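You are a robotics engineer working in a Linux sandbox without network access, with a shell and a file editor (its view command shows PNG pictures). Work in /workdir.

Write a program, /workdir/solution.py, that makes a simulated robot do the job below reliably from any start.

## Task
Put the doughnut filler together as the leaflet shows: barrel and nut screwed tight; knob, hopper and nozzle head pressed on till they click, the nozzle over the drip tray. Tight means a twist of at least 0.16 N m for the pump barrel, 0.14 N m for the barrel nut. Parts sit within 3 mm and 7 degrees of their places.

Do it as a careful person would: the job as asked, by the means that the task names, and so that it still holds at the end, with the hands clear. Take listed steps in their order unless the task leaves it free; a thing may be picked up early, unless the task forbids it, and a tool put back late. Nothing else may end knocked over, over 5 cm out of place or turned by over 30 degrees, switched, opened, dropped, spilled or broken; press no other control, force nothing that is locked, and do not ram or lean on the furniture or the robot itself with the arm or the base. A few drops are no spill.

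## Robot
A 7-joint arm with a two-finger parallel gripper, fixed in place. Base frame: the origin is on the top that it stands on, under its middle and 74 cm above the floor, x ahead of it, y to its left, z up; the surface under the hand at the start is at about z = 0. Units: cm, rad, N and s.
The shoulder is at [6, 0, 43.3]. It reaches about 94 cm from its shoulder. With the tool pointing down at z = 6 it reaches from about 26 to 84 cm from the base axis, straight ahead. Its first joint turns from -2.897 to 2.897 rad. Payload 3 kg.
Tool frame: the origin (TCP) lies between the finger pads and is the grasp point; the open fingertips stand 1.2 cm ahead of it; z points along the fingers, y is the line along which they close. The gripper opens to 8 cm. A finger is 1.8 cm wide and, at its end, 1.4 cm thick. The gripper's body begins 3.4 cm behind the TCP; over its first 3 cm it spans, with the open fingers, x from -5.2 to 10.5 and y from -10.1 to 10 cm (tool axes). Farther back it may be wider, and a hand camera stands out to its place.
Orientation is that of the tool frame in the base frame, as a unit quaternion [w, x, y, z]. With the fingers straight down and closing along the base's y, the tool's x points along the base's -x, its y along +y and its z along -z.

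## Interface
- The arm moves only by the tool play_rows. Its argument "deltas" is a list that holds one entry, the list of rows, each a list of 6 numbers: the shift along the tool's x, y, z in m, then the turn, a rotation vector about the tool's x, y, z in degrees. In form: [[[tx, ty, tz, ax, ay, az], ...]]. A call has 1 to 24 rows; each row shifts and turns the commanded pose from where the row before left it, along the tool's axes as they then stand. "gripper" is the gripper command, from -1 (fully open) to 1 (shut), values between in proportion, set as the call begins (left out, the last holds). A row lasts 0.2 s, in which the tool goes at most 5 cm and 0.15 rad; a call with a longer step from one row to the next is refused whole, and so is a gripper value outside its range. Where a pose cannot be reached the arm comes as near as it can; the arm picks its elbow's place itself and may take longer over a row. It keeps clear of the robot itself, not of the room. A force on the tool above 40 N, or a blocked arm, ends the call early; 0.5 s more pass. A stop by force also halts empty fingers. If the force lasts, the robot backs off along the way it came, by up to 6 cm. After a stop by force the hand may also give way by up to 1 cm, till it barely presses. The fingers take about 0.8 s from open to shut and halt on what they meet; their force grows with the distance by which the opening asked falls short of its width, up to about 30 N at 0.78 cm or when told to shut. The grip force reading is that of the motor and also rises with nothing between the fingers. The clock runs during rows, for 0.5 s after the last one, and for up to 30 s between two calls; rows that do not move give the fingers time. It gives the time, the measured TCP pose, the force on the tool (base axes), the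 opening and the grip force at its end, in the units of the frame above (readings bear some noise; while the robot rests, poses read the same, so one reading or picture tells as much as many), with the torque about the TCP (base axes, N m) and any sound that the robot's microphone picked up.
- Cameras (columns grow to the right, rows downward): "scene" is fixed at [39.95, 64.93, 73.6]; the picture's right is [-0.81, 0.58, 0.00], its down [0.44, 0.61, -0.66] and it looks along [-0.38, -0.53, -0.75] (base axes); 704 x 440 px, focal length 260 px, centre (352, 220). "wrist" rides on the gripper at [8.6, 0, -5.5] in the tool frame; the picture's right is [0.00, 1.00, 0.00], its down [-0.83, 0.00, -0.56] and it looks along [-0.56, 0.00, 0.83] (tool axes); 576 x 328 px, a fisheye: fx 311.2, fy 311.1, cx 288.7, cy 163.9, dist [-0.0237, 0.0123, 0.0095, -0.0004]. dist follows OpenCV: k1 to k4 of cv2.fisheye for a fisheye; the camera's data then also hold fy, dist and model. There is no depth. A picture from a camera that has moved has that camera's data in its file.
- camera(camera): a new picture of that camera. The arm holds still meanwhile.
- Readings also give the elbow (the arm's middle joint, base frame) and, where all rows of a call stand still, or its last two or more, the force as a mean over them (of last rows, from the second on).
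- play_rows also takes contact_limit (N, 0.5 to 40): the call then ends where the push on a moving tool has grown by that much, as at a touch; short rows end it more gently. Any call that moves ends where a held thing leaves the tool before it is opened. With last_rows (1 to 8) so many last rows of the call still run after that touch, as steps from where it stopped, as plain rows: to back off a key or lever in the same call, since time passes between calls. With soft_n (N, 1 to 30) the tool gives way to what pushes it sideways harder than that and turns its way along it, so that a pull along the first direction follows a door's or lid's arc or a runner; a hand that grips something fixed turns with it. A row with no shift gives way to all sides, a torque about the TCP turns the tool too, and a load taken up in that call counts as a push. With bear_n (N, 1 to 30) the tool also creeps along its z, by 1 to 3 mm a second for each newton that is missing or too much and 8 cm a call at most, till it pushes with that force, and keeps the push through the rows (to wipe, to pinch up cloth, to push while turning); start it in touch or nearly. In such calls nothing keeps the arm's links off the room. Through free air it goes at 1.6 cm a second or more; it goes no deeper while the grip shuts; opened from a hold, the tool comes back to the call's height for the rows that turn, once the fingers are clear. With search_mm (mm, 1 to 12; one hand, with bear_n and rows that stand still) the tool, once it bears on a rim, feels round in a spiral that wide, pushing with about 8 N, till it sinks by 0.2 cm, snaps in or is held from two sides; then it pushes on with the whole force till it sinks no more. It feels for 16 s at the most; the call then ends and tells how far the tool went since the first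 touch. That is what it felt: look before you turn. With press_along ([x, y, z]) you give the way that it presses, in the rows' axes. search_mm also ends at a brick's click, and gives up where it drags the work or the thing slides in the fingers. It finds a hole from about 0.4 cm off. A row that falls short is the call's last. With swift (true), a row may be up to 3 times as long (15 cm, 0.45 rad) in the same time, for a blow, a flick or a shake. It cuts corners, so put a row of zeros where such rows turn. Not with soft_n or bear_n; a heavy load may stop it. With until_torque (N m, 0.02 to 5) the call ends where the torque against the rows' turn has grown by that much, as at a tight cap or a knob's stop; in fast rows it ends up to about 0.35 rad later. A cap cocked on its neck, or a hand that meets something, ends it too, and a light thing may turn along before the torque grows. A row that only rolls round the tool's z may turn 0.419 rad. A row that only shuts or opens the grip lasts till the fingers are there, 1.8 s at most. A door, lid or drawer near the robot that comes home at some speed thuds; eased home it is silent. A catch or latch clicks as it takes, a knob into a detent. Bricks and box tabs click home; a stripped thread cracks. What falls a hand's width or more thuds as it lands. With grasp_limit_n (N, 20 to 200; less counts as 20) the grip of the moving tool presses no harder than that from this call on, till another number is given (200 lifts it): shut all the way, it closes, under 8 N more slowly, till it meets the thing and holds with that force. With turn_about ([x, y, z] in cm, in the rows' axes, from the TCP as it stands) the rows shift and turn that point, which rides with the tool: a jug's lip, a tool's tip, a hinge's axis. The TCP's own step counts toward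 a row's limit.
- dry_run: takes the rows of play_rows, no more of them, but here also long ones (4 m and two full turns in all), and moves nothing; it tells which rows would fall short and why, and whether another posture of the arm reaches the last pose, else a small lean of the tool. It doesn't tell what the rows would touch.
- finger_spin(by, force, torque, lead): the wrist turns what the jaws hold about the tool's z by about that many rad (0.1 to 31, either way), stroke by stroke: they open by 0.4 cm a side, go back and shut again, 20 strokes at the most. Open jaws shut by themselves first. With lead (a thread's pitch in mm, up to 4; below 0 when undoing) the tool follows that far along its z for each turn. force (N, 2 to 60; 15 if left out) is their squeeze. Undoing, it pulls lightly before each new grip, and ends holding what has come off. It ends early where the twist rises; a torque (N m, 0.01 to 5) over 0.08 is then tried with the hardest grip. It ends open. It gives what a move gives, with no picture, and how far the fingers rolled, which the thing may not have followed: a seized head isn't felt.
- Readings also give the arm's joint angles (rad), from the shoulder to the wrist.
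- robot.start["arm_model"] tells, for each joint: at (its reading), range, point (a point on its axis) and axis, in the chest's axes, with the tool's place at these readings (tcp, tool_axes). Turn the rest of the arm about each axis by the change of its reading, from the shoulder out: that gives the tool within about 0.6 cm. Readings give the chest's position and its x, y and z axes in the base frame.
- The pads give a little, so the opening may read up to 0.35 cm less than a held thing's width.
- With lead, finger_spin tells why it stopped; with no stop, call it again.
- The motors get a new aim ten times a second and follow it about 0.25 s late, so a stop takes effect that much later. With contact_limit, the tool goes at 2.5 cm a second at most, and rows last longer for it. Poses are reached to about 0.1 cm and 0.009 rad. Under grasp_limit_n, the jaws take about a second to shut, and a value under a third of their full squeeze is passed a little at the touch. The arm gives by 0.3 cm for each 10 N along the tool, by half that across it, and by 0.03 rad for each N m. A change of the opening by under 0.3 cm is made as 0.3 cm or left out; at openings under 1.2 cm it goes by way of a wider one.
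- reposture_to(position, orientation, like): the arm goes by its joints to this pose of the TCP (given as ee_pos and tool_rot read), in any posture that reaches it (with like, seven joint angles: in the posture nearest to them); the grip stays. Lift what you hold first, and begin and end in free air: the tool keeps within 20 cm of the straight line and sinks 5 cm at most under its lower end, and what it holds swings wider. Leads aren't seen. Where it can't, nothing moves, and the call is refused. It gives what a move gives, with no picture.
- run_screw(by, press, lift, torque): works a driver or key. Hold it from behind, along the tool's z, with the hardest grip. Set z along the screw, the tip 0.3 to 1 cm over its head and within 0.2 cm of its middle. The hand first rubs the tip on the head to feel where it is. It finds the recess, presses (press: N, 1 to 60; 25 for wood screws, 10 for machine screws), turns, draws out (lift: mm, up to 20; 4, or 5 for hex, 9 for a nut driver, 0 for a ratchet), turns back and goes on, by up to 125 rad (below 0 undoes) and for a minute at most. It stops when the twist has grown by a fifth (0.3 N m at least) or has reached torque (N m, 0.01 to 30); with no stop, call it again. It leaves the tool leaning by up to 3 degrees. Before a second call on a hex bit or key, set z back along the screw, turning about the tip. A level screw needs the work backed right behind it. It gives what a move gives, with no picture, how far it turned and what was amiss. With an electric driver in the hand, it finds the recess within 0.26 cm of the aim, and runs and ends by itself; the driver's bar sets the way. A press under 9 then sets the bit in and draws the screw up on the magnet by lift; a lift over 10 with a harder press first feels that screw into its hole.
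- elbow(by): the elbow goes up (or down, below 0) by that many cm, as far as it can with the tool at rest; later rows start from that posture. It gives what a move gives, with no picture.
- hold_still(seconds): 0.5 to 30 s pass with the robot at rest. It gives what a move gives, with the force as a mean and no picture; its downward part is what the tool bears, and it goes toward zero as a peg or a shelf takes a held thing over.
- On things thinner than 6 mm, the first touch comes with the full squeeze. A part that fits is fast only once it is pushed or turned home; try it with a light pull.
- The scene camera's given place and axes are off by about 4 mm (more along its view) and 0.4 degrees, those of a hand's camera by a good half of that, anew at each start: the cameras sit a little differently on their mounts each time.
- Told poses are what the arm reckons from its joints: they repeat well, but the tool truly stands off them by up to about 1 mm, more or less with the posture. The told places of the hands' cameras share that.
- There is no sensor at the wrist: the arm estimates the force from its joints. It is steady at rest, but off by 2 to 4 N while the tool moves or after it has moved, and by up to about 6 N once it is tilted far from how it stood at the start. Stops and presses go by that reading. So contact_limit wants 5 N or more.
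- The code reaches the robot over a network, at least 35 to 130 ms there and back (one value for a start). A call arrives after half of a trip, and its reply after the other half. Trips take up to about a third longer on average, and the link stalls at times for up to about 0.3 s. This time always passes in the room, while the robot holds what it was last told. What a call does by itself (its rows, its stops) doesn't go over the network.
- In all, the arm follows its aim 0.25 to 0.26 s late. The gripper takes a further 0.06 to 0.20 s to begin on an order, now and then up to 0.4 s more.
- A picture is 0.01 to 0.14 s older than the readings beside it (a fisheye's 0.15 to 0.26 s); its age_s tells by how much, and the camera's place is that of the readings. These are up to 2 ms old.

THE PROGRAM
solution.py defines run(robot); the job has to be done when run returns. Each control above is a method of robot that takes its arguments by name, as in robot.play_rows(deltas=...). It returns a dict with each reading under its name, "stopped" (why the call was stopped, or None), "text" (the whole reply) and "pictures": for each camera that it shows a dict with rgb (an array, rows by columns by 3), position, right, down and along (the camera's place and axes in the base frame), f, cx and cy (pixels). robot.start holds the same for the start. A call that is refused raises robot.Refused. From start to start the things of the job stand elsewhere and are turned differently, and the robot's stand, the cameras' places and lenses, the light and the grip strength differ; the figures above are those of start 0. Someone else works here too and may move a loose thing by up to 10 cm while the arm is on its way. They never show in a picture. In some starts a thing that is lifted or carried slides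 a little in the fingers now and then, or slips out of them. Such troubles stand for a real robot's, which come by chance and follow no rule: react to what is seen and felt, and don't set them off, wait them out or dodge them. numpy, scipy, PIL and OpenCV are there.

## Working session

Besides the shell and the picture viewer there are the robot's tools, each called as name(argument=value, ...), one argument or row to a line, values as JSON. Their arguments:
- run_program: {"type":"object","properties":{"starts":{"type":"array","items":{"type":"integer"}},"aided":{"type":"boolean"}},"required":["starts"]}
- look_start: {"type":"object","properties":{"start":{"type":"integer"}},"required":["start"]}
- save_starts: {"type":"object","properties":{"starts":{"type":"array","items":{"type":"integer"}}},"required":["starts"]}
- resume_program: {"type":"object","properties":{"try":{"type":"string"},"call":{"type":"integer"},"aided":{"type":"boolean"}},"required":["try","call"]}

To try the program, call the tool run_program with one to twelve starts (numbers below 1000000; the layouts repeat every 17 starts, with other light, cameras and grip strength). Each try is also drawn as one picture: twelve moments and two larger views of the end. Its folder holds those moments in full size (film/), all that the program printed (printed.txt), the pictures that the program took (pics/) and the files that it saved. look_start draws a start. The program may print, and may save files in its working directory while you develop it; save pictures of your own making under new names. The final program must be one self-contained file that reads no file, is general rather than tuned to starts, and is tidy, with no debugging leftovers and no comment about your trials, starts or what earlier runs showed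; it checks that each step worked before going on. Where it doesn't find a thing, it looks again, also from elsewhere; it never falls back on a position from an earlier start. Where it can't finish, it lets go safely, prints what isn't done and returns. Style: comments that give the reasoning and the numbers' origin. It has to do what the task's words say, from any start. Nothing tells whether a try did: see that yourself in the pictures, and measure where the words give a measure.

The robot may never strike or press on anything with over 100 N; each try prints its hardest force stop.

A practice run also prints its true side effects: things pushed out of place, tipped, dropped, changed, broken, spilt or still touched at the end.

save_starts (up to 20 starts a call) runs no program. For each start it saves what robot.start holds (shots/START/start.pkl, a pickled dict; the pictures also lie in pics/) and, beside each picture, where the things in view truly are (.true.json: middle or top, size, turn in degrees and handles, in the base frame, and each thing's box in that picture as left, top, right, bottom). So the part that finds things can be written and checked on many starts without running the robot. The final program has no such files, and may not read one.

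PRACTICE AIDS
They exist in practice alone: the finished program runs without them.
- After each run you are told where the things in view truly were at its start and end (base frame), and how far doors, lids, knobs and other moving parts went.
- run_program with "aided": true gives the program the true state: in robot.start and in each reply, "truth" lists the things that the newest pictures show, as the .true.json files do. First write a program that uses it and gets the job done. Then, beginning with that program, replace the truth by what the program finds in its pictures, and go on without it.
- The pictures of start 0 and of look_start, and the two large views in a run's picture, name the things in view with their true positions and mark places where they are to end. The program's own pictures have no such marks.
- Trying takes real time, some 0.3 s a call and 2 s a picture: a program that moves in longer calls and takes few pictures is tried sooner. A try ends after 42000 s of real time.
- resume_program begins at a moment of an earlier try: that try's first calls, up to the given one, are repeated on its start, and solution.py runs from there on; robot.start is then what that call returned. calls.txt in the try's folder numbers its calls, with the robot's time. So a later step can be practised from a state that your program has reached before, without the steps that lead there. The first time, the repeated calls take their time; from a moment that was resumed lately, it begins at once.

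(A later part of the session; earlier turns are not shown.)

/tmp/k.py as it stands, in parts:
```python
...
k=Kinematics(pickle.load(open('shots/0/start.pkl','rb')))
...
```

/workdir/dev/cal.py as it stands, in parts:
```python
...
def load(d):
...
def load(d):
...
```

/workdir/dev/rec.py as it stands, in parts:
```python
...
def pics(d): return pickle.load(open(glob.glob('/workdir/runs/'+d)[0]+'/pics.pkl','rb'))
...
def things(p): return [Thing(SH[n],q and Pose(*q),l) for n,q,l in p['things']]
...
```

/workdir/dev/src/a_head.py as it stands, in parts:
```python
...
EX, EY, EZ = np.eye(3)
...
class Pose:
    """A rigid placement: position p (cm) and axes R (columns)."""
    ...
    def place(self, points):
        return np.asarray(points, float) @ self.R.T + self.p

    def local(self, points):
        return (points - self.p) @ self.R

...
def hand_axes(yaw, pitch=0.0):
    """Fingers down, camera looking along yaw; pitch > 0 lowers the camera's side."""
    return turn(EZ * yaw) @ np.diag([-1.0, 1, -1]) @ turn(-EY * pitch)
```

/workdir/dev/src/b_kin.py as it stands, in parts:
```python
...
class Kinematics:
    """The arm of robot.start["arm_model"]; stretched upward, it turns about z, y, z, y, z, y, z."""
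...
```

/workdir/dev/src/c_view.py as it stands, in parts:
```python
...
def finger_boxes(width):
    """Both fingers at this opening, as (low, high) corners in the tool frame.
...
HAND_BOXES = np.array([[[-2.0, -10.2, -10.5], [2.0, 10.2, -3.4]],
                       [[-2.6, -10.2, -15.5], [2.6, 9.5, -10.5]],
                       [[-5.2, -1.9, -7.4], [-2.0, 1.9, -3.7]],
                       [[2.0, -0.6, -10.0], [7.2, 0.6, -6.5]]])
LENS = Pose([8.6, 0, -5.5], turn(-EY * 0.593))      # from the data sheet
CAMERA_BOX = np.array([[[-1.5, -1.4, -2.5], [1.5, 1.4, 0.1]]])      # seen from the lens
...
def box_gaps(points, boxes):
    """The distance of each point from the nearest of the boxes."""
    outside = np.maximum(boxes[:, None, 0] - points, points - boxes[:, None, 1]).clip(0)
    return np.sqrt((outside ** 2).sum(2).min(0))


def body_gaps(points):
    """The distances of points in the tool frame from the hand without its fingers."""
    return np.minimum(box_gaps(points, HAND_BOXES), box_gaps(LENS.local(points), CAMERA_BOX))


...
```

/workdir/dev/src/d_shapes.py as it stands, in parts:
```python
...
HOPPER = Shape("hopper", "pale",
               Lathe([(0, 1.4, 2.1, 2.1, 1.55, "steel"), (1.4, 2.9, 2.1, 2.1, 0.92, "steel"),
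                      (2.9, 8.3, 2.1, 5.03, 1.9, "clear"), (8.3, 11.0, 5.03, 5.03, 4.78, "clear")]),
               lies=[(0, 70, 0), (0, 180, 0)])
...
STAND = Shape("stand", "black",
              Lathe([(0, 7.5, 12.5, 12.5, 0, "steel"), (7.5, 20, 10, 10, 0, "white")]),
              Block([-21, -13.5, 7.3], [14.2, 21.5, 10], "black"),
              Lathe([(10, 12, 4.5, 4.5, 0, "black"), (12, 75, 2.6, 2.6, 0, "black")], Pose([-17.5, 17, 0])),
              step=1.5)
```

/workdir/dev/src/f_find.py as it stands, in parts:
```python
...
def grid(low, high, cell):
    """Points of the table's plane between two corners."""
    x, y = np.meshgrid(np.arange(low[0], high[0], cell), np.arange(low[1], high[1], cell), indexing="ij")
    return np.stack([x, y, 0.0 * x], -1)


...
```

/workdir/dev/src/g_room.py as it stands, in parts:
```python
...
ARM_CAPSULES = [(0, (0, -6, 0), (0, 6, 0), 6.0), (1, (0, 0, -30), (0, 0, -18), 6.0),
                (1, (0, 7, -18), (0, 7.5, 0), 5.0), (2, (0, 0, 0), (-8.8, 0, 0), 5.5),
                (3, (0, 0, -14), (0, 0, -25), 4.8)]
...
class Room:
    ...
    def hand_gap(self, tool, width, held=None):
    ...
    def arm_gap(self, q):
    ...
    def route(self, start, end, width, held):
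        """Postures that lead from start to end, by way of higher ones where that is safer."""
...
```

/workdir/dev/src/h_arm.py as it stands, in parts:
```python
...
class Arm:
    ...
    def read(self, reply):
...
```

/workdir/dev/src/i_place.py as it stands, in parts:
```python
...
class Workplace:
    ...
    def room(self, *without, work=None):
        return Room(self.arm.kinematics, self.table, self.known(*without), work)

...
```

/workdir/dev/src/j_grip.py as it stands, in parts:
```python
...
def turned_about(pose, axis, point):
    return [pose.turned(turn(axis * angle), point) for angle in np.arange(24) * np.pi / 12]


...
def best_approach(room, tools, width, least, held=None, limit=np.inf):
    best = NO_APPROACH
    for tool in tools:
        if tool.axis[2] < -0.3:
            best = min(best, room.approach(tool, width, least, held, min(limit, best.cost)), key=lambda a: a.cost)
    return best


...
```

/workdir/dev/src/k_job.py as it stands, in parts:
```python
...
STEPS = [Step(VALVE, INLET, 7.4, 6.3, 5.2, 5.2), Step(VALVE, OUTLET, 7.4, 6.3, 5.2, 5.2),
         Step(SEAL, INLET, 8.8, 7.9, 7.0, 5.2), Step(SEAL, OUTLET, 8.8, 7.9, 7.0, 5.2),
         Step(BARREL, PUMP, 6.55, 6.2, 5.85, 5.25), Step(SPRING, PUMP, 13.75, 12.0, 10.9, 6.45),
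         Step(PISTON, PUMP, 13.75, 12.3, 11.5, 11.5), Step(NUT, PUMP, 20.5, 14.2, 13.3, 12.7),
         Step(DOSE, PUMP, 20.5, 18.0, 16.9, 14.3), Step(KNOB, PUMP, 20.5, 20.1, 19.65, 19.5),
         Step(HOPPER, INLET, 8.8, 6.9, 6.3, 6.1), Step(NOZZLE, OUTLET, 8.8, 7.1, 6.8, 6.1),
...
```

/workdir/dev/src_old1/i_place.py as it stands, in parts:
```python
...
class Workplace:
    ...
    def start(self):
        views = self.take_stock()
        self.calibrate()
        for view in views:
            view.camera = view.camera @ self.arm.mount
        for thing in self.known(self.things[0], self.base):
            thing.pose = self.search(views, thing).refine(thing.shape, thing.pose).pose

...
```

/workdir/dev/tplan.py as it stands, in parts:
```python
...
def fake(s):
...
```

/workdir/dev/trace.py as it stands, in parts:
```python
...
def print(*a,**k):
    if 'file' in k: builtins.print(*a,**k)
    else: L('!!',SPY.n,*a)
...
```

```bash
cd /workdir && cat dev/src/j_grip.py; cat sm lf al; cat dev/dbg.py dev/trace.py; ./lf 021_start0 p | tail -20; ./al 021_start0 68 77
```

```text
# ------------------------------------------------------------ choosing grips

# The tool's pose is in the part's frame; jaws set askew turn a lying part into line as they shut.
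Grip = namedtuple("Grip", "cost tool width opening lean skew")
Plan = namedtuple("Plan", "cost grip pick place goal")
NO_PLAN = Plan(np.inf, None, None, None, None)
PAD = 0.9       # half the side of a finger pad, whose middle lies 0.3 cm ahead of the TCP


def grips(shape, tips, sides=(), off_axis=(0.0,), yaws=(0,)):
    """Grips across a part, from above with the fingertips down at the height tips.

    A fallen part is taken at one of the heights sides, by a hand that leans further from its axis.
    """
    # Each: cost, lean, shift of the pads away from the axis, their height, skew.
    holds = [(2.5 * abs(lean) + 6 * up, lean, 0.0, tips + up + PAD * (np.cos(lean) + abs(np.sin(lean))), 0.0)
             for lean in np.radians([0, 10, -10, 20, -20, 30, -30, -37, -41, -46]) for up in (0.0, 0.35)]
    if sides and not shape.symmetric:       # the same from below, for a part that is upside down
        holds += [(cost + 7, np.pi - lean, 0.0, shape.height - height, 0.0) for cost, lean, _, height, _ in holds[::2]]
    # Gripping with the pads' far corners keeps them off the table beside a thin part.
    holds += [(1 + 2.5 * abs(lean) + back + rank + 8 * abs(skew), lean, np.sign(lean) * back, height, skew)
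              for lean in np.radians([35, 43, 50, 58, 70, 90, -58, -70, -90, 110, -110, 122, -122, 135, -135, 180])
              for rank, height in enumerate(sides) for back in (0.0, 0.6)
              for skew in ((0.0, 0.7, -0.7) if shape in (VALVE, BARREL, SPRING, PISTON) else (0.0,))]
    found = []
    for (cost, lean, back, height, skew), offset, yaw in product(holds, off_axis, np.radians(yaws)):
        tool = Pose(R=turn(EZ * yaw)) @ Pose([-back, offset, height], hand_axes(0, lean)) @ Pose([0, 0, -0.3])
        points = tool.local(shape.cloud)
        between = points[(np.abs(points - [0, 0, 0.3]) < [PAD, 3, PAD]).all(1), 1]
        width = max(np.ptp(between), 0.3) if len(between) else 8.0      # the hopper's wall is 3 mm thick
        span = width / np.cos(skew) + 2 * PAD * abs(np.tan(skew))
        if span < 7 and min(body_gaps(points).min(), box_gaps(points, finger_boxes(width + 0.9)).min()) > 0.25:
            found += [Grip(cost + extra, tool, width, min(8.0, span + spare), lean, skew)
                      for spare, extra in ((1.8, 0.0), (0.9, 2.0))]
    return sorted(found, key=lambda grip: grip.cost)


GRIPS = {shape: grips(shape, *heights) for shape, *heights in (
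    (VALVE, 2.45, [3.3, 0.8]), (SEAL, 0.17, [0.45]), (BARREL, 6.0, [6.8, 3.5]), (SPRING, 3.6, [4.3, 2.5]),
    (PISTON, 5.6, [6.6, 4.0]), (NUT, 0.25, [0.8]), (DOSE, 0.2, [0.6]), (KNOB, 1.0, [1.9]),
    (HOPPER, 9.0, [9.8], [4.9, -4.9]), (LID, 1.5),
    (NOZZLE, 2.0, [2.6, 1.4], [0.0], [90, -90, 68, -68, 112, -112, 47, -47, 133, -133]))}


def goes_on(shape, grip):
    """Whether a part held so can go onto the filler."""
    if shape is NUT:        # in any other grip the palm would land on the piston rod
        return -0.85 < grip.lean < -0.7
    return shape not in (VALVE, SPRING) or grip.tool.p[2] > 3       # their lower ends go into holes


def turned_about(pose, axis, point):
    return [pose.turned(turn(axis * angle), point) for angle in np.arange(24) * np.pi / 12]


def lookalikes(shape, pose):
    """The poses of a round part that differ only by a turn about its axis; two have their y level."""
    if not shape.round:
        return [pose]
    if 0.01 < pose.tilt < np.pi - 0.01:
        level = unit(np.cross(EZ, pose.axis))
        pose = Pose(pose.p, np.stack([np.cross(level, pose.axis), level, pose.axis], 1))
    poses = turned_about(pose, pose.axis, pose.p)
    if shape.symmetric:
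        poses += [p @ Pose(2 * shape.middle, turn(EY * np.pi)) for p in poses]
    return poses


def best_approach(room, tools, width, least, held=None, limit=np.inf):
    best = NO_APPROACH
    for tool in tools:
        if tool.axis[2] < -0.3:
            best = min(best, room.approach(tool, width, least, held, min(limit, best.cost)), key=lambda a: a.cost)
    return best


def pick_approach(shape, room, poses, grip, limit):
    tools = [pose @ grip.tool for pose in poses]
    if grip.skew:
        tools = [tool.turned(turn(EZ * grip.skew), tool.p) for tool in tools if abs(tool.R[2, 1]) < 0.1]
    return best_approach(room, tools, grip.opening, 4, Held(shape, grip.tool.inverse), limit)


def pick_cost(thing, room):
    """How hard it is to take hold of a part at all."""
    least, starts = np.inf, lookalikes(thing.shape, thing.pose)
    for grip in GRIPS[thing.shape]:
        if grip.cost < least:
            least = min(least, grip.cost + pick_approach(thing.shape, room, starts, grip, least - grip.cost).cost)
    return least


def plan_move(shape, room, pose, goal_room, goals, least, limit=np.inf):
    """The cheapest way to take a part from pose to one of the goals, going least cm straight down."""
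    best, starts = NO_PLAN, lookalikes(shape, pose)
    for grip in GRIPS[shape]:
        left = min(limit, best.cost) - grip.cost
        if left <= 0:
            break
        if goal_room.work is not None and not goes_on(shape, grip):
            continue
        held = Held(shape, grip.tool.inverse)
        pick = pick_approach(shape, room, starts, grip, left)
        if pick.cost < left:
            tools = [p @ grip.tool for p in goals]
            place = best_approach(goal_room, tools, grip.width + 1, least, held, left - pick.cost)
            if pick.cost + place.cost < left:
                best = Plan(grip.cost + pick.cost + place.cost, grip, pick, place, place.tool @ held.pose)
    return best


#!/bin/bash
for d in /workdir/runs/$1*; do echo -n "$(basename $d): "; grep -A12 CRASH $d/log.txt;  grep -E '^!!|END|feel' $d/log.txt | cut -c1-150 | sed 's/, /,/g; s/^ *//' | tr '\n' '|'; echo; done
#!/bin/bash
sed -e 's/  */ /g; s/\[ /[/g; s/ \]/]/g; s/pump //; s/ ring//' /workdir/runs/$1/log.txt | sed -n "$2" | cut -c1-140
#!/bin/bash
# al run from to
d=$(ls -d /workdir/runs/$1* | tail -1); awk -v a=$2 -v b=$3 '$1>=a && $1<=b' $d/all.txt | sed -e 's/ (the readings are from after the stop)//; s/, /,/g; s/contact_limit/cl/; s/play_r //' | if [ -z "$4" ]; then sed 's/ q \[.*//'; else cat; fi | cut -c1-230
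import pickle,time
np.set_printoptions(suppress=True,linewidth=200,precision=2)
LOG=open('log.txt','w'); PICS=[]
def L(*a): print(*a,file=LOG,flush=True)
class Spy:
    def __init__(s,r): s.r=r; s.start=r.start; s.Refused=r.Refused; s.o=r.start; s.tag=''; s.n=0; s.all=open('all.txt','w'); s.truth=[]
    def __getattr__(s,name):
        def f(**k):
            try: o=getattr(s.r,name)(**k)
            except s.Refused as e: print('  refused',name,e,file=s.all,flush=True); raise
            s.n+=1
            if name=='camera':
                w,*v=s.o['tool_rot']; p=dict(o['pictures'][k['camera']]); s.truth=o.get('truth') or []
                p.update(tag=s.tag,n=s.n,p=np.array(s.o['ee_pos']),R=Rotation.from_quat([*v,w]).as_matrix(),width=s.o['width'],q=np.array(s.o['joint angles']),truth=o.get('truth')); PICS.append(p)
                print(s.n,'camera',len(PICS)-1,s.tag,file=s.all,flush=True)
            elif 'ee_pos' in o:
                s.o=o; ex={a:b for a,b in o.items() if not a.startswith('stop') and a not in('text','clock','ee_pos','tool_rot','contact_force','moment','width','grasp_force','joint angles','elbow',"joints allow a turn about the tool's z of",'truth','pictures','chest position','chest axes','arm_model','mean force')}
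                s.line=f"t{o['clock']} p{o['ee_pos']} F{o['contact_force']} Mz{o['moment'][2]} w{o['width']}/{o['grasp_force']:.0f} {(o.get('stopped') or '').split('; the commanded')[0].replace('the force on the tool changed by as much as was asked','touch')} {ex or ''}"
                print(s.n,name[:6],{a:b for a,b in k.items() if a not in('deltas','position','orientation','like')} or '',s.line,'q',np.array(o['joint angles']),file=s.all,flush=True)
            return o
        return f
def run(robot):
    global SPY
    SPY=Spy(robot)
    try: job(SPY)
    finally: pickle.dump(PICS,open('pics.pkl','wb'))
import sys,traceback,builtins
JOB=None
def print(*a,**k):
    if 'file' in k: builtins.print(*a,**k)
    else: L('!!',SPY.n,*a)
def after(cls,name,fn):
    f=getattr(cls,name)
    def g(s,*a,**k):
        o=f(s,*a,**k); fn(s,o,*a,**k); return o
    setattr(cls,name,g)
def TT(shape,pose):
    o=[t for t in SPY.truth if t['name']==shape.name]
    if not o or pose is None: return 'T-'
    c=pose.place((shape.cloud.min(0)+shape.cloud.max(0))/2); t=min(o,key=lambda t:np.linalg.norm(c-t['centre'])); return f"err{c-t['centre']} tilt{np.degrees(pose.tilt):.0f}/{t['tilt']}"
def _look(s,o):
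    fr=sys._getframe(2); names=[]
    while fr and len(names)<4:
        if fr.f_code.co_name not in('g','<listcomp>'): names.append(fr.f_code.co_name)
        fr=fr.f_back
    PICS[-1].update(tag=names[names[0]=='look_at'],step=SPY.step,mount=(s.mount.p,s.mount.R),held=s.held and (s.held.shape.name,s.held.pose.p,s.held.pose.R),things=[(t.shape.name,t.pose and (t.pose.p,t.pose.R),t.loose) for t in JOB.work.things])
after(Arm,'look',_look)
after(Workplace,'measure_base',lambda s,o:L('base',TT(BASE,s.base.pose),np.degrees(bearing(s.base.pose.R[:,0])).round(1),'mount',s.arm.mount.p))
after(Workplace,'identify',lambda s,o,th,v:L('ident',*[f'{t.shape.name[-4:]}:{int(100*t.leads[0].score) if t.leads else None}' for t in th]))
after(Workplace,'inspect',lambda s,o,t,g,again=0:L(' insp',SPY.n,len(PICS)-1,t.shape.name,f'{o.score:.2f}',o.pose.place(t.shape.middle),TT(t.shape,o.pose)))
def _sh(s,o,v,t):
    p=fit(t.shape,t.pose,[v],[0.3,0.3,0.01,0.003,0.003,0.02],.4); L('  shows',len(PICS)-1,t.shape.name,o,f'{edge_match(t.shape,p,[v]):.2f} {p.gap(t.pose)[0]:.2f}',TT(t.shape,t.pose))
after(Workplace,'shows',_sh)
after(Workplace,'sight_on',lambda s,o,t,seat,h:L('  sight',len(PICS)-1,t.shape.name,'%.2f %.2f'%o,TT(t.shape,seat)))
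after(Handler,'pick',lambda s,o,t,p:L(' pick',SPY.n,f'lean{np.degrees(np.pi-p.grip.tool.tilt):.0f} cost {p.grip.cost:.1f} {p.pick.cost:.1f} {p.place.cost:.1f} w{s.arm.width} to',p.goal.p))
after(Handler,'check_hold',lambda s,o:L('  hand',len(PICS)-1,TT(s.arm.held.shape,s.arm.pose@s.arm.held.pose)))
after(Arm,'bear',lambda s,o,*a,**k:k and L('  feel',SPY.n,SPY.o['ee_pos'],SPY.o.get('the tool went since the first touch')))
after(Job,'press',lambda s,o,*a:L('  press',SPY.n,f'{o:.2f}',s.arm.heard))
after(Job,'nut_stroke',lambda s,o,*a:L('  stroke',SPY.n,len(o[1]),f'{o[0].cost:.1f}'))
_rel=Handler.release
def rel(s,*a): L('  rel',SPY.n,(s.arm.pose@s.arm.held.pose).p,SPY.o['contact_force'],s.arm.heard); return _rel(s,*a)
Handler.release=rel
_fp=Job.fit_part
def fp(s,step,*a): SPY.step=[i for i,x in enumerate(STEPS) if x is step][0]; L('==',SPY.n,step.shape.name,SPY.o['clock']); return _fp(s,step,*a)
Job.fit_part=fp
def job(r):
    global JOB
    r.step=-1; JOB=Job(r)
    try: JOB.assemble(); L('END',len(JOB.work.fitted),r.n,r.o['clock'])
    except Exception: L('CRASH',traceback.format_exc()[-900:])
base err[0.03 0.13 0.4] tilt0/0 -89.6 mount [0.05 0.15 0.3]
ident lid:91 pper:79 rrel:54:94 ring:93 ring:96 head:55 ston:80 nut:76 knob:54 ring:79 alve:79 alve:67
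 insp 62 25 dose 0.91 [16.42 8.97 0.6] err[0.01 -0.03 -0.] tilt0/0
 shows 26 dose True 0.50 0.08 err[0.01 -0.03 -0.] tilt0/0
CRASH Traceback (most recent call last):
 File "solution.py", line 1748, in job
 try: JOB.assemble(); L('END',len(JOB.work.fitted),r.n,r.o['clock'])
 ~~~~~~~~~~~~^^
 File "solution.py", line 1671, in assemble
 self.make_way()
 ~~~~~~~~~~~~~^^
 File "solution.py", line 1642, in make_way
 handler.pick(thing, plan)
 ~~~~~~~~~~~~^^^^^^^^^^^^^
 File "solution.py", line 1714, in g
 o=f(s,*a,**k); fn(s,o,*a,**k); return o
 File "solution.py", line 1381, in pick
 raise Trouble("the hand did not get down to it")
<run_path>.Trouble: the hand did not get down to it

68 repost  t127.8 p[18.82,12.89,10.64] F[1.3,0.0,0.2] Mz-0.07 w4.39/0  
69 repost  t128.6 p[17.66,11.02,9.66] F[1.1,0.9,-0.9] Mz0.1 w4.39/0  
70  t129.6 p[16.91,9.59,9.1] F[1.3,0.3,-0.7] Mz0.0 w4.39/0  {'out of reach,approached as far as the arm can': "row 2 (row 2: the arm would meet the robot's body; short by 0.8 cm and 0.017 rad)"}
71 camera 26 
72 {'cl': 10} t130.5 p[16.93,9.61,9.11] F[1.4,0.3,-0.7] Mz0.0 w4.39/0  {'out of reach,approached as far as the arm can': "row 1 (row 1: the arm would meet the robot's body; short by 1.9 cm and 0.0 rad)"}
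```

```bash
cd /workdir && ./al 021_start0 62 72 q; grep refused runs/021_start0/all.txt | cut -c1-200; cat dev/src/b_kin.py; grep -n "STAND" -A6 dev/src/d_shapes.py; ls runs/021_start0
```

```text
62 camera 25 
63 {'gripper': -0.09890030287632445,'grasp_limit_n': 200} t118.7 p[21.61,5.81,13.84] F[0.1,-0.4,-0.1] Mz-0.08 w4.39/0   q [ 0.1   0.28 -0.16  2.87 -2.44 -0.17 -0.23]
64 repost  t121.8 p[45.97,6.57,24.91] F[-0.1,0.2,-0.2] Mz0.15 w4.39/0   q [ 0.24 -0.09 -0.09  2.76 -1.22  0.38 -0.23]
65 repost  t124.2 p[42.05,13.44,38.79] F[1.4,-0.3,0.6] Mz-0.05 w4.39/0   q [ 0.35 -0.45  0.    2.65  0.    0.94 -0.23]
66 repost  t125.7 p[29.09,18.85,19.94] F[0.4,1.3,-0.7] Mz0.05 w4.39/0   q [ 0.66 -0.01 -0.13  2.79  0.53  0.8  -0.32]
67 repost  t126.8 p[21.87,15.93,13.07] F[1.2,0.7,0.3] Mz-0.01 w4.39/0   q [ 0.87  0.21 -0.25  2.86  0.8   0.72 -0.37]
68 repost  t127.8 p[18.82,12.89,10.64] F[1.3,0.0,0.2] Mz-0.07 w4.39/0   q [ 0.95  0.31 -0.29  2.9   0.91  0.68 -0.38]
69 repost  t128.6 p[17.66,11.02,9.66] F[1.1,0.9,-0.9] Mz0.1 w4.39/0   q [ 0.99  0.36 -0.31  2.92  0.96  0.65 -0.38]
70  t129.6 p[16.91,9.59,9.1] F[1.3,0.3,-0.7] Mz0.0 w4.39/0  {'out of reach,approached as far as the arm can': "row 2 (row 2: the arm would meet the robot's body; short by 0.8 cm and 0.017 rad)"} q [ 0.98  0.39 -0.3   2.94  0.98  0
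71 camera 26 
72 {'cl': 10} t130.5 p[16.93,9.61,9.11] F[1.4,0.3,-0.7] Mz0.0 w4.39/0  {'out of reach,approached as far as the arm can': "row 1 (row 1: the arm would meet the robot's body; short by 1.9 cm and 0.0 rad)"} q [ 0.98  0.39 -0.3   2.94
  refused reposture_to it found no way there; nothing moved
  refused reposture_to it found no way there; nothing moved
  refused reposture_to it found no way there; nothing moved
  refused reposture_to it found no way there; nothing moved
  refused reposture_to it found no way there; nothing moved
# -------------------------------------------------------------- kinematics

def turns(axis, angles):
    """Rotations about one axis for an array of angles."""
    skew, angles = np.cross(np.eye(3), axis), np.asarray(angles)[..., None, None]
    return np.eye(3) + np.sin(angles) * skew + (1 - np.cos(angles)) * (skew @ skew)


class Kinematics:
    """The arm of robot.start["arm_model"]; stretched upward, it turns about z, y, z, y, z, y, z."""

    def __init__(self, start):
        model = start["arm_model"]
        self.low, self.high = np.array(model["range"]).T
        frames, points = self.frames(np.array(model["at"])), np.array(model["point"])
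        self.shoulder = start["chest position"] + points[1]
        self.upper = (points[3] - points[1]) @ frames[2]
        self.fore = (points[5] - points[3]) @ frames[3]
        self.hand = (model["tcp"] - points[5]) @ frames[5]

    @staticmethod
    def frames(q):
        """The axes of each link for postures q."""
        frames = [np.eye(3)]
        for j in range(7):
            frames.append(frames[-1] @ turns(EY if j % 2 else EZ, q[..., j]))
        return frames[1:]

    def links(self, q):
        """Poses of the forearm at the elbow, the forearm at the wrist, the wrist and the tool."""
        frames = self.frames(q)
        elbow = self.shoulder + frames[2] @ self.upper
        wrist = elbow + frames[3] @ self.fore
        return (Pose(elbow, frames[3]), Pose(wrist, frames[4]), Pose(wrist, frames[5]),
                Pose(wrist + frames[5] @ self.hand, frames[6]))

    def tool(self, q):
        return self.links(q)[3]

    def solutions(self, pose):
        """All postures for a pose, and their strain (inf where there is none).

        Given the last joint, the wrist's place follows; its distance from the shoulder gives the
        elbow, its direction the two wrist joints (two ways), and the shoulder turns the rest.
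        """
        q7 = np.repeat(spaced(self.low[6], self.high[6], 0.05), 2)
        way = np.resize([1, -1], len(q7))
        R6 = pose.R @ turns(EZ, -q7)
        span = np.einsum("nij,ni->nj", R6, pose.p - R6 @ self.hand - self.shoulder)
        upper, fore = np.linalg.norm(self.upper), np.linalg.norm(self.fore)
        bend = ((span ** 2).sum(1) - upper ** 2 - fore ** 2) / (2 * upper * fore)
        q4 = angle_between(self.upper, self.fore) + np.arccos(np.clip(bend, -1, 1))
        span4 = turns(EY, -q4) @ self.upper + self.fore
        rise = span4[:, 2] / np.hypot(span[:, 0], span[:, 2])
        q6 = wrap(way * np.arccos(np.clip(rise, -1, 1)) - np.arctan2(span[:, 0], span[:, 2]))
        q5 = wrap(bearing(span4) - bearing(np.einsum("nij,nj->ni", turns(EY, q6), span)))
        R3 = R6 @ turns(EY, -q6) @ turns(EZ, -q5) @ turns(EY, -q4)
        side = np.where(R3[:, 2, 0] < 0, 1, -1)
        q = np.stack([bearing(R3[:, :, 2] * side[:, None]), side * np.arccos(np.clip(R3[:, 2, 2], -1, 1)),
                      np.arctan2(side * R3[:, 2, 1], -side * R3[:, 2, 0]), q4, q5, q6, q7], 1)
        room = np.minimum(q - self.low, self.high - q)
        room[:, 3] = np.minimum(room[:, 3], np.arccos(np.clip(bend, -1, 1)) / 2)
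        # Strain is about 0 in an easy posture, 1 and more near a joint's end or with the elbow leaning.
        strain = 3 * (np.clip(1 - room / 0.3, 0, 1) ** 2).sum(1) + 5 * R3[:, 2, 1] ** 2 + 0.15 * q5 ** 2
        elbow_up = np.cross(R3[:, :, 1], EZ) @ (pose.p - 21 * pose.axis - self.shoulder) > 0
        return q, np.where((np.abs(bend) < 1) & (np.abs(rise) < 1) & (room.min(1) > 0.02) & elbow_up, strain, np.inf)

    def postures(self, poses):
        """Postures that run through the poses with the last joint at rest, and the worst strain."""
        q, strain = map(np.array, zip(*[self.solutions(pose) for pose in poses]))
        worst = strain.max(0) + 0.2 * q[0, :, 2] ** 2
        return q[:, worst.argmin()], worst.min()

    def nearest(self, q, pose):
        """The posture for a pose that is most like q, and its strain."""
        options, strain = self.solutions(pose)
        best = np.argmin(np.linalg.norm(options - q, axis=1) + 0.1 * strain)
        return options[best], strain[best]


193:STAND = Shape("stand", "black",
194-              Lathe([(0, 7.5, 12.5, 12.5, 0, "steel"), (7.5, 20, 10, 10, 0, "white")]),
195-              Block([-21, -13.5, 7.3], [14.2, 21.5, 10], "black"),
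196-              Lathe([(10, 12, 4.5, 4.5, 0, "black"), (12, 75, 2.6, 2.6, 0, "black")], Pose([-17.5, 17, 0])),
197-              step=1.5)
198-
199-
all.txt
calls.txt
film
film.png
log.txt
pics
pics.pkl
printed.txt
solution.py
```

```bash
cd /workdir && cat dev/src/c_view.py; cat dev/rec.py
```

```text
# ---------------------------------------------------------------- pictures

def finger_boxes(width):
    """Both fingers at this opening, as (low, high) corners in the tool frame.

    The tip's size is the data sheet's; the crank behind it was measured in the scene camera.
    """
    one = np.array([[[-0.9, 0.0, -0.7], [0.9, 1.4, 1.2]],
                    [[-1.0, 0.8, -1.5], [1.0, 2.0, -0.7]],
                    [[-1.05, 0.8, -3.7], [1.05, 2.65, -1.5]]]) + EY * width / 2
    return np.concatenate([one, np.sort(one * [1, -1, 1], axis=1)])


# Palm, flange with its handle and plug, the box on the palm's back, and the camera's stalk.
HAND_BOXES = np.array([[[-2.0, -10.2, -10.5], [2.0, 10.2, -3.4]],
                       [[-2.6, -10.2, -15.5], [2.6, 9.5, -10.5]],
                       [[-5.2, -1.9, -7.4], [-2.0, 1.9, -3.7]],
                       [[2.0, -0.6, -10.0], [7.2, 0.6, -6.5]]])
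LENS = Pose([8.6, 0, -5.5], turn(-EY * 0.593))      # from the data sheet
CAMERA_BOX = np.array([[[-1.5, -1.4, -2.5], [1.5, 1.4, 0.1]]])      # seen from the lens
CORNERS = np.indices((2, 2, 2)).reshape(3, -1).T


def box_corners(boxes):
    return boxes[:, None, 0] + CORNERS * (boxes[:, 1] - boxes[:, 0])[:, None]


def box_gaps(points, boxes):
    """The distance of each point from the nearest of the boxes."""
    outside = np.maximum(boxes[:, None, 0] - points, points - boxes[:, None, 1]).clip(0)
    return np.sqrt((outside ** 2).sum(2).min(0))


def body_gaps(points):
    """The distances of points in the tool frame from the hand without its fingers."""
    return np.minimum(box_gaps(points, HAND_BOXES), box_gaps(LENS.local(points), CAMERA_BOX))


BODY_CORNERS = np.vstack([*box_corners(HAND_BOXES), *LENS.place(box_corners(CAMERA_BOX))])


def sample(image, uv):
    """Bilinear values of a picture at pixel places of any shape; 0 outside."""
    count = uv.size // 2
    grid = np.zeros((count // 256 + 1, 256, 2), np.float32)     # remap wants a 2-D grid
    grid.reshape(-1, 2)[:count] = uv.reshape(-1, 2)
    values = cv2.remap(image, grid, None, cv2.INTER_LINEAR)
    return values.reshape(-1, *image.shape[2:])[:count].reshape(uv.shape[:-1] + image.shape[2:])


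def blur(image, sigma):
    return cv2.GaussianBlur(np.asarray(image, np.float32), (0, 0), sigma)


def ramp(value, zero, one):
    return np.clip((value - zero) / (one - zero), 0, 1)


def unlike_mat(dark, light, bluer):
    """How far dark pixels differ from a mat, whose shade a black part's top may well have.

    The part is less blue, or much darker at its wall and hole, and it hides the parallel ribs.
    """
    sure = dark > 0.9
    mat_light, mat_blue = np.median([light[sure], bluer[sure]], 1) if sure.mean() > 0.05 else (-0.75, 0.48)
    without_ribs = cv2.morphologyEx(light, cv2.MORPH_CLOSE, np.ones((5, 5)))
    slope = cv2.Sobel(light, -1, 1, 0, scale=1 / 8) + 1j * cv2.Sobel(light, -1, 0, 1, scale=1 / 8)
    grain = sure * (slope / np.maximum(np.abs(slope), 0.015)) ** 2      # squared: opposite slopes agree
    parallel = np.hypot(blur(grain.real, 5), blur(grain.imag, 5))
    return np.max([ramp(mat_blue - blur(bluer, 2.5), 0.02, 0.08), ramp(mat_light - without_ribs, 0.25, 0.55),
                   ramp(parallel, 0.45, 0.2)], 0)


def colour_classes(rgb):
    """How far each pixel is wood, pale, dark, black, blue or red (0 to 1).

    The table's wood is the reference, which cancels exposure and colour cast. Against it, in
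    log units, white, steel and black are 0.35 to 0.43 bluer, the mats 0.48 bluer and 0.75 darker,
    the seal rings 1.4 bluer and the dose ring 0.7 redder.
    """
    red, green, blue = np.log(blur(rgb, 0.8) + 4).transpose(2, 0, 1)
    tone = np.stack([green, red - green, blue - red])
    brown = (green > 3.8) & (tone[1] > 0.03) & (tone[1] < 0.5) & (green - blue > 0.07)
    wood = np.median(tone[:, brown][:, ::7], 1) if brown.mean() > 0.01 else np.array([5.0, 0.16, -0.34])
    light, redder, bluer = tone - wood.astype(np.float32)[:, None, None]
    grey = ramp(bluer, 0.1, 0.22) * ramp(bluer, 0.95, 0.7)
    dark = grey * ramp(light, -0.22, -0.42)
    return {"wood": ramp(np.abs(bluer), 0.2, 0.1) * ramp(np.abs(redder), 0.15, 0.08) * ramp(light, -1.0, -0.7),
            "pale": grey - dark, "dark": dark, "black": dark * unlike_mat(dark, light, bluer),
            "blue": ramp(bluer, 0.75, 1.05), "red": ramp(redder, 0.2, 0.4)}


class View:
    """One picture with its camera; tool and width are given for the hand's camera."""

    def __init__(self, picture, tool=None, width=8.0):
        self.rgb = np.asarray(picture["rgb"])
        axes = np.array([picture["right"], picture["down"], picture["along"]]).T
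        self.camera = Pose(picture["position"], turn(turn_vector(axes)))
        self.focal = np.array([picture["f"], picture.get("fy", picture["f"])])
        self.centre = np.array([picture["cx"], picture["cy"]])
        self.fisheye = picture.get("dist")
        self.screens = []       # things that may stand in the line of sight
        self.open = np.zeros(self.rgb.shape[:2], np.float32)     # 1 where the room is seen
        self.open[2:-2, 2:-2] = 1
        if tool is not None:
            for corners in box_corners(finger_boxes(width) + [[-0.12] * 3, [0.12] * 3]):
                outline = cv2.convexHull(self.project(tool.place(corners)).round().astype(np.int32))
                cv2.fillConvexPoly(self.open, outline, 0)
        # Edges are sought in brightness and in hue; wood grain has hardly any in hue.
        mix = np.array([[1 / 3, 1 / 3, 1 / 3], [0.7, 0, -0.7], [0.35, -0.7, 0.35]], np.float32)
        channels = blur(self.rgb, 0.6) @ mix.T
        gx, gy = (cv2.Sobel(channels, -1, *order, scale=1 / 8) for order in ((1, 0), (0, 1)))
        self.tensor = np.dstack([(gx * gx).sum(2), (gx * gy).sum(2), (gy * gy).sum(2)]) * self.open[..., None]
        self.level = blur(channels[..., 0], 4) + 25
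        self.colours = colour_classes(self.rgb)

    def pixels(self, local):
        """Pixel places of points given in the camera's frame."""
        if self.fisheye is None:
            return local[..., :2] / np.maximum(local[..., 2:], 1e-3) * self.focal + self.centre
        off_axis = np.hypot(local[..., 0], local[..., 1]) + 1e-9
        theta = np.minimum(np.arctan2(off_axis, local[..., 2]), 1.5)
        bent = theta * np.polyval([*self.fisheye[::-1], 1], theta ** 2)
        return local[..., :2] * (bent / off_axis)[..., None] * self.focal + self.centre

    def project(self, points):
        return self.pixels(self.camera.local(points))

    def sees(self, points):
        return sample(self.open, self.project(points)) > 0.99

    def scale(self, point):
        """Pixels per cm at this point."""
        return self.focal[0] / np.linalg.norm(point - self.camera.p)

    def edge_energy(self, uv, normals, offsets):
        """Squared contrast per pixel of edges that cross the normals, at offsets along them."""
        t = sample(self.tensor, uv[:, None] + normals[:, None] * offsets[:, None])
        nx, ny = normals[:, :1], normals[:, 1:]
        across = (t[..., 0] - t[..., 2]) * (nx * nx - ny * ny) + 4 * t[..., 1] * nx * ny
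        across = np.maximum(across, 0) ** 2 / (t[..., 0] + t[..., 2] + 1e-6)
        return across / np.maximum(sample(self.level, uv), 25)[:, None] ** 2

    def region(self, polygons, convex=True):
        """The pixels that these 3-D polygons cover."""
        mask = np.zeros(self.open.shape, np.uint8)
        for polygon in polygons:
            uv = np.clip(self.project(polygon), -5000, 5000).round().astype(np.int32)
            cv2.fillPoly(mask, [cv2.convexHull(uv) if convex else uv], 1)
        return mask

    def silhouette(self, shape, pose):
        return self.region([pose.place(face) for face in shape.faces], convex=shape.reach < 10)


def grown(mask, pixels):
    size = 2 * int(round(pixels)) + 1
    return cv2.dilate(mask.astype(np.uint8), cv2.getStructuringElement(cv2.MORPH_ELLIPSE, (size, size)))


exec(open('/workdir/dev/tfind.py').read().split("if __name__")[0])
SH['stand']=STAND
def pics(d): return pickle.load(open(glob.glob('/workdir/runs/'+d)[0]+'/pics.pkl','rb'))
def vw(p):
    v=mkview(p); v.camera=v.camera@Pose(*p['mount']); return v
def things(p): return [Thing(SH[n],q and Pose(*q),l) for n,q,l in p['things']]
def cen(sh,pose): return pose.place((sh.cloud.min(0)+sh.cloud.max(0))/2)
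def tru(p,sh,pose):
    o=[t for t in p['truth'] or [] if t['name']==sh.name]
    return min(o,key=lambda t:np.linalg.norm(cen(sh,pose)-t['centre'])) if o else None
```

```bash
cd /workdir && cat dev/tplan.py | head -40; cat > /tmp/a.py <<'E'
exec(open('/workdir/dev/rec.py').read())
P=pics('021_start0'); p=P[26]
tool=Pose(p['p'],p['R']); print(tool.p,tool.R.T,p['q'])
pts=grid([-21,-13.5],[14.2,21.5],.2).reshape(-1,3); pts=np.vstack([pts+[0.1,0.1,z] for z in np.arange(7.3,10.01,.3)])
l=tool.local(pts)
for b in HAND_BOXES: print(box_gaps(l,b[None]).min())
print('cam',box_gaps(LENS.local(l),CAMERA_BOX).min())
for w in (4.39,8): print(w,[box_gaps(l,b[None]).min().round(2) for b in finger_boxes(w)])
l=tool.local(STAND.cloud); print(body_gaps(l).min())
import pickle
st=pickle.load(open('/workdir/shots/0/start.pkl','rb')); k=Kinematics(st)
links=k.links(p['q'])
for link,*e,r in ARM_CAPSULES: print(links[link].place(e).ravel(),r)
E
python3 /tmp/a.py; rm -f a.png; ls runs/021_start0/film | tail -3
```

```text
exec(open('/workdir/dev/tfind.py').read().split("if __name__")[0])
def fake(s):
    k,tb,things=world(s); st=pickle.load(open(f'/workdir/shots/{s}/start.pkl','rb')); r=FA(); r.start=st; J=Job(r); W=J.work
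    for t in things[1:]:
        x=[x for x in W.things if x.shape is t.shape and not x.pose][0]; x.pose=t.pose
        if t.shape is BASE: x.pose=truebase(s)
        elif x.loose: x.pose=x.pose.shifted(EZ*max(0,-x.pose.place(x.shape.cloud)[:,2].min()))
    if W.table.half.min()<40: W.table.half=W.table.half+50
    W.locate=lambda t:None; J.out=[]
    def pick(t,p): J.handler.thing=t; J.out.append(f"{nm(t.shape)}{'' if p.goal.p[2]>5 else '>S' if p.goal.tilt<.1 else '>L'} {np.degrees(p.grip.lean):.0f}/{p.pick.cost:.0f}/{p.place.cost:.0f}") if p.cost>3 or p.goal.p[2]<5 else 0
    def sd(w,g): J.handler.thing.pose=g
    J.handler.pick=pick; J.handler.set_down=sd; return J
if __name__=='__main__':
  for s in map(int,sys.argv[1:]):
    J=fake(s); W=J.work; t0=time.time()
    if hasattr(J,'make_way'): J.make_way(); J.out.append('//')
    for step in STEPS:
        t=min([t for t in W.loose() if t.shape is step.shape],key=lambda t:t.pose.tilt if t.pose else 4)
        try:
            if t.pose: J.handler.fetch(t,J.seat(step).shifted(EZ*(step.lowest-step.seat)),step.clear+1.2-step.lowest)
        except Trouble as e: J.out.append(nm(t.shape)+' FAIL '+str(e)[:9])
        t.pose=J.seat(step); t.loose=False; W.fitted.append(t)
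        if step.shape is NUT:
            try: w,p=J.nut_stroke(t.pose); J.out.append(f'str{len(p)}/{w.cost:.0f}')
            except Trouble: J.out.append('NOSTROKE')
    print(s,f'{time.time()-t0:.0f}s',', '.join(J.out),flush=True)
[16.91  9.59  9.1 ] [[-0.798 -0.025  0.603]
 [-0.013  1.     0.025]
 [-0.603  0.013 -0.798]] [ 0.981  0.386 -0.302  2.939  0.983  0.623 -0.379]
4.374364713715942
11.35553533887692
6.673370697468897
7.468144280933754
cam 8.483537179788376
4.39 [np.float64(1.32), np.float64(2.41), np.float64(3.01), np.float64(1.4), np.float64(2.48), np.float64(3.04)]
8 [np.float64(1.3), np.float64(2.4), np.float64(3.0), np.float64(1.42), np.float64(2.5), np.float64(3.05)]
4.298753286300242
[22.555 10.006 70.298 14.873 19.126 68.954] 6.0
[24.559 18.075 60.028 23.883 15.773 48.27 ] 6.0
[25.86  22.34  46.87  24.987 19.356 29.134] 5.0
[22.867 12.319 30.634 29.422  9.275 25.612] 5.5
[25.367  9.358 20.268 32.017  9.223 29.029] 4.8
09_110s.png
10_116s.png
11_131s.png
```

```bash
cd /workdir && for r in 2 3 4; do echo "--$r"; ./lf 021_start$r p | grep -B3 -A3 '^!!' | cut -c1-110; done; ./al 021_start3 148 154
```

```text
--2
 insp 141 55 seal 0.96 [24.11 20.98 0.95] err[0.01 -0.02 -0.05] tilt0/0
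 shows 56 seal True 0.99 0.09 err[0.01 -0.02 -0.05] tilt0/0
 shows 57 seal False 0.16 0.48 err[3.51 0.88 -0.05] tilt0/0
!! 147 seal: it is no longer where it was seen
 insp 164 63 seal 0.97 [20.6 20.07 0.95] err[0. -0.03 -0.05] tilt0/0
 insp 164 63 seal 0.97 [20.6 20.07 0.95] err[0. -0.03 -0.05] tilt0/0
 shows 64 seal True 0.99 0.04 err[0. -0.03 -0.05] tilt0/0
--
 insp 490 133 knob 0.40 [11.32 29.76 1.95] err[-0.08 0.06 -0.05] tilt0/0
 shows 134 knob True 0.56 0.10 err[-0.08 0.06 -0.05] tilt0/0
 shows 135 knob False 0.44 0.22 err[-0.08 0.06 -0.05] tilt0/0
!! 495 knob: it is no longer where it was seen
 insp 504 138 knob 0.40 [11.34 29.72 1.95] err[-0.06 0.02 -0.05] tilt0/0
 shows 139 knob True 0.58 0.08 err[-0.06 0.02 -0.05] tilt0/0
 shows 140 knob True 0.45 0.14 err[-0.06 0.02 -0.05] tilt0/0
--
 hand 158 err[-0.07 -0.13 0.06] tilt0/1
 rel 568 [32.15 10.66 6.29] [-0.3, -1.3, -1.3] 
 sight 160 hopper 0.66 0.37 err[0. -0.05 -0.2] tilt0/0
!! 576 hopper: there is no clear way for the arm
 sight 162 hopper 0.71 0.32 err[0. -0.05 -0.2] tilt0/0
 press 590 17.05 snap
== 590 nozzle head 1115.7
--3
 shows 43 seal True 0.99 0.03 err[0.06 0.1 -0.05] tilt0/0
 shows 44 seal True 0.99 0.07 err[0.06 0.1 -0.05] tilt0/0
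 pick 115 lean10 cost 0.4 0.2 0.2 w3.73 to [35.94 12.7 7.]
!! 116 seal: it slipped out of the fingers
 insp 124 48 seal 0.83 [39.04 32.49 0.45] err[0.04 0.09 -0.05] tilt0/0
 shows 49 seal True 0.99 0.04 err[0.04 0.09 -0.05] tilt0/0
 shows 50 seal True 0.99 0.10 err[0.04 0.09 -0.05] tilt0/0
--
 hand 52 err[-0.01 0.04 0.04] tilt0/0
 rel 140 [36.01 12.8 6.89] [0.4, 1.4, -0.5] 
 sight 54 seal 0.93 1.65 err[-0.06 -0.1 -1.65] tilt0/3
!! 152 seal: the arm did not get through: stopped in row 1: the force on the tool passed its limit at 40 N (th
 sight 56 seal 0.97 -0.01 err[-0.06 -0. -0.05] tilt0/0
 press 164 6.15 
== 164 seal 270.1
--4
 insp 466 126 knob 0.39 [17.15 43.39 1.95] err[0.15 0.09 -0.05] tilt0/0
 shows 127 knob True 0.50 0.05 err[0.15 0.09 -0.05] tilt0/0
 shows 128 knob True 0.54 0.10 err[0.15 0.09 -0.05] tilt0/0
!! 475 knob: it slipped out of the fingers
 insp 483 132 knob 0.37 [17.13 43.55 1.95] err[0.13 0.05 -0.05] tilt0/0
 shows 133 knob True 0.62 0.03 err[0.13 0.05 -0.05] tilt0/0
 shows 134 knob True 0.51 0.05 err[0.13 0.05 -0.05] tilt0/0
148 repost  t237.3 p[35.96,12.69,13.71] F[0.9,0.5,0.3] Mz-0.32 w3.4/0  
149  t238.3 p[35.95,12.7,10.99] F[-0.3,1.2,1.4] Mz-0.32 w3.4/0  
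150 {'cl': 5} t241.2 p[35.93,12.73,8.83] F[-0.5,0.1,0.1] Mz-0.42 w3.4/0 stopped in row 12: touch 
151 {'bear_n': 28,'press_along': [-0.002964815324214159,-0.003348920953262147,0.9999899972492434]} t244.8 p[35.95,12.75,7.35] F[0.0,3.2,27.8] Mz-0.34 w3.41/0  
152  t245.6 p[35.94,12.73,7.36] F[-0.6,1.6,0.1] Mz-0.46 w3.4/0 stopped in row 1: the force on the tool passed its limit at 40 N 
153 {'gripper': -0.125} t246.9 p[35.94,12.73,7.36] F[0.2,1.4,-0.6] Mz-0.44 w4.5/0  
154 {'cl': 25} t250.1 p[35.91,12.76,13.78] F[0.3,1.7,-0.8] Mz-0.26 w4.5/0  
```

```bash
cd /workdir && for r in 2 3 4; do grep -E "bear_n|passed its" runs/021_start$r/all.txt | sed -e "s/'press_along': \[[^]]*\]//; s/ q \[.*//; s/play_r//; s/, /,/g" | cut -c1-130; done; grep -E "stroke|== .*(nut|dose)" runs/021_start3/log.txt;  grep finger runs/021_start3/all.txt | cut -c1-400
```

```text
103  {'bear_n': 10,,'search_mm': 5} t173.2 p[32.25,10.72,9.1] F[0.8,-1.3,-1.3] Mz-0.07 w1.09/37 stopped in row 5: it sank and bear
217  {'bear_n': 28,} t370.4 p[32.23,10.67,7.34] F[-1.6,-3.0,29.8] Mz0.13 w3.42/0  
253  {'bear_n': 28,} t434.0 p[46.98,-0.6,7.35] F[-7.3,-1.2,27.3] Mz0.11 w3.42/0  
541  {'bear_n': 28,} t1034.2 p[40.85,4.29,21.84] F[-5.1,-0.6,29.9] Mz-0.12 w3.65/37  {'heard': 'snap'}
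589  {'bear_n': 24,} t1114.7 p[32.9,10.69,18.37] F[1.7,-3.2,28.9] Mz0.13 w8.0/0  {'heard': 'snap'}
633  {'bear_n': 28,} t1199.3 p[47.06,-0.61,9.42] F[-8.2,2.3,26.2] Mz0.05 w4.29/36  {'heard': 'snap'}
151  {'bear_n': 28,} t244.8 p[35.95,12.75,7.35] F[0.0,3.2,27.8] Mz-0.34 w3.41/0  
152   t245.6 p[35.94,12.73,7.36] F[-0.6,1.6,0.1] Mz-0.46 w3.4/0 stopped in row 1: the force on the tool passed its limit at 40 N (
163  {'bear_n': 28,} t268.7 p[35.95,12.77,7.35] F[-0.5,1.1,1.4] Mz-0.25 w3.4/0 stopped in row 2: the force on the tool passed its 
196  {'bear_n': 28,} t325.5 p[46.89,-2.29,7.35] F[-9.1,0.5,29.4] Mz-0.11 w3.38/0  
481  {'bear_n': 28,} t897.1 p[42.35,4.16,21.7] F[-6.0,0.3,27.5] Mz-0.2 w3.67/30  {'heard': 'snap'}
557  {'bear_n': 24,} t1039.1 p[35.97,12.73,18.37] F[-7.1,-1.5,23.8] Mz-0.18 w7.99/0  {'heard': 'snap'}
580  {'bear_n': 28,} t1082.4 p[46.88,-2.34,9.45] F[-9.2,3.2,25.9] Mz0.0 w4.29/30  {'heard': 'snap'}
164  {'bear_n': 28,} t284.7 p[29.78,17.51,7.35] F[0.0,-1.0,-0.6] Mz0.23 w3.42/0 stopped in row 6: the force on the tool passed its
220  {'bear_n': 28,} t373.6 p[43.84,5.18,7.33] F[-7.5,-0.7,29.0] Mz0.31 w3.42/0  
498  {'bear_n': 28,} t962.0 p[37.99,10.54,21.95] F[-4.3,-1.8,26.6] Mz0.19 w3.65/33  {'heard': 'snap'}
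539  {'bear_n': 24,} t1033.6 p[30.47,17.74,18.37] F[-0.1,-0.7,24.1] Mz0.15 w8.0/0  {'heard': 'snap'}
566  {'bear_n': 28,} t1083.0 p[43.77,5.19,9.54] F[-7.6,3.6,23.3] Mz0.16 w4.29/33  {'heard': 'snap'}
== 307 barrel nut 581.1
  stroke 336 25 0.1
== 410 dose ring 777.7
250 finger {'by': 21.84955592153876, 'force': 20, 'torque': 0.4, 'lead': 2.0} t488.1 p[42.16, 4.11, 12.53] F[-0.8, -1.0, 1.3] Mz-0.16 w5.76/0 the twist at the wrist rose to the torque asked for {'fingers rolled': 18.169, 'strokes': 8} q [ 0.5   0.32 -0.22  2.74  0.73  0.12  1.07]
```

```bash
cd /workdir && ./al 021_start2 571 579 q | cut -c1-150; cat > /tmp/a.py <<'E'
exec(open('/workdir/dev/tplan.py').read().split("if __name__=='__main__':\n  for")[0].replace("split(\"if __name__\")[0])","split(\"if __name__\")[0])",1))
exec(open('/workdir/dev/rec.py').read().split('\n',1)[1])
P=pics('021_start2'); p=P[160]
J=fake(2); W=J.work; W.things=things(p); W.base=W.things[2]
seat=J.seat(STEPS[10]); room=W.room(work=seat.p)
tool=Pose([*seat.p[:2],6.3+HOPPER.height+1],hand_axes(0,0))@Pose([0,0,-1.2])
way=best_approach(room,turned_about(tool,EZ,seat.p),8,2.5); print(way.cost,way.top.p,way.posture)
r=W.room(); k=r.kinematics
for q in (p['q'],way.posture): print(r.hand_gap(k.tool(q),8),r.arm_gap(q))
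try: print(r.route(p['q'],way.posture,8,None))
except Trouble as e: print(e)
E
python3 /tmp/a.py
```

```text
571 repost  t1082.0 p[34.97,11.17,23.44] F[0.7,-1.1,-1.5] Mz-0.05 w1.5/0   q [ 0.3  -0.07  0.03  2.7   0.09  0.95  0.09]
572 camera 159 
573 repost  t1083.5 p[34.84,11.18,28.44] F[1.0,-0.1,-2.9] Mz0.05 w1.5/0   q [ 0.23 -0.21  0.1   2.68  0.1   1.11  0.09]
574 repost  t1088.4 p[34.93,11.07,23.43] F[0.6,-1.5,-2.3] Mz0.04 w1.5/0   q [ 0.3  -0.23  0.07  2.91  0.07  0.61 -3.02]
575 camera 160 
576 {'gripper': -1.0} t1091.1 p[34.93,11.06,23.42] F[0.5,-1.4,-2.5] Mz0.04 w8.0/0   q [ 0.3  -0.23  0.07  2.91  0.07  0.61 -3.02]
577 {'gripper': -1.0} t1092.3 p[34.93,11.07,23.42] F[0.4,-1.5,-2.4] Mz0.04 w8.0/0   q [ 0.3  -0.23  0.07  2.91  0.07  0.61 -3.02]
578 {'cl': 25} t1093.0 p[34.91,11.06,23.98] F[1.0,-1.3,-3.4] Mz-0.02 w8.0/0   q [ 0.3  -0.25  0.06  2.91  0.07  0.64 -3.02]
579 repost  t1094.3 p[38.98,11.78,27.85] F[0.9,-0.8,-1.7] Mz0.01 w8.0/0   q [ 0.29 -0.25  0.05  2.76  0.05  0.78 -3.02]
4.188491298841221 [32.206 10.652 22.   ] [-0.601  0.269  1.135  2.578  2.62  -0.505  1.248]
2.536477156331925 3.0
3.0 3.0
there is no clear way for the arm
```

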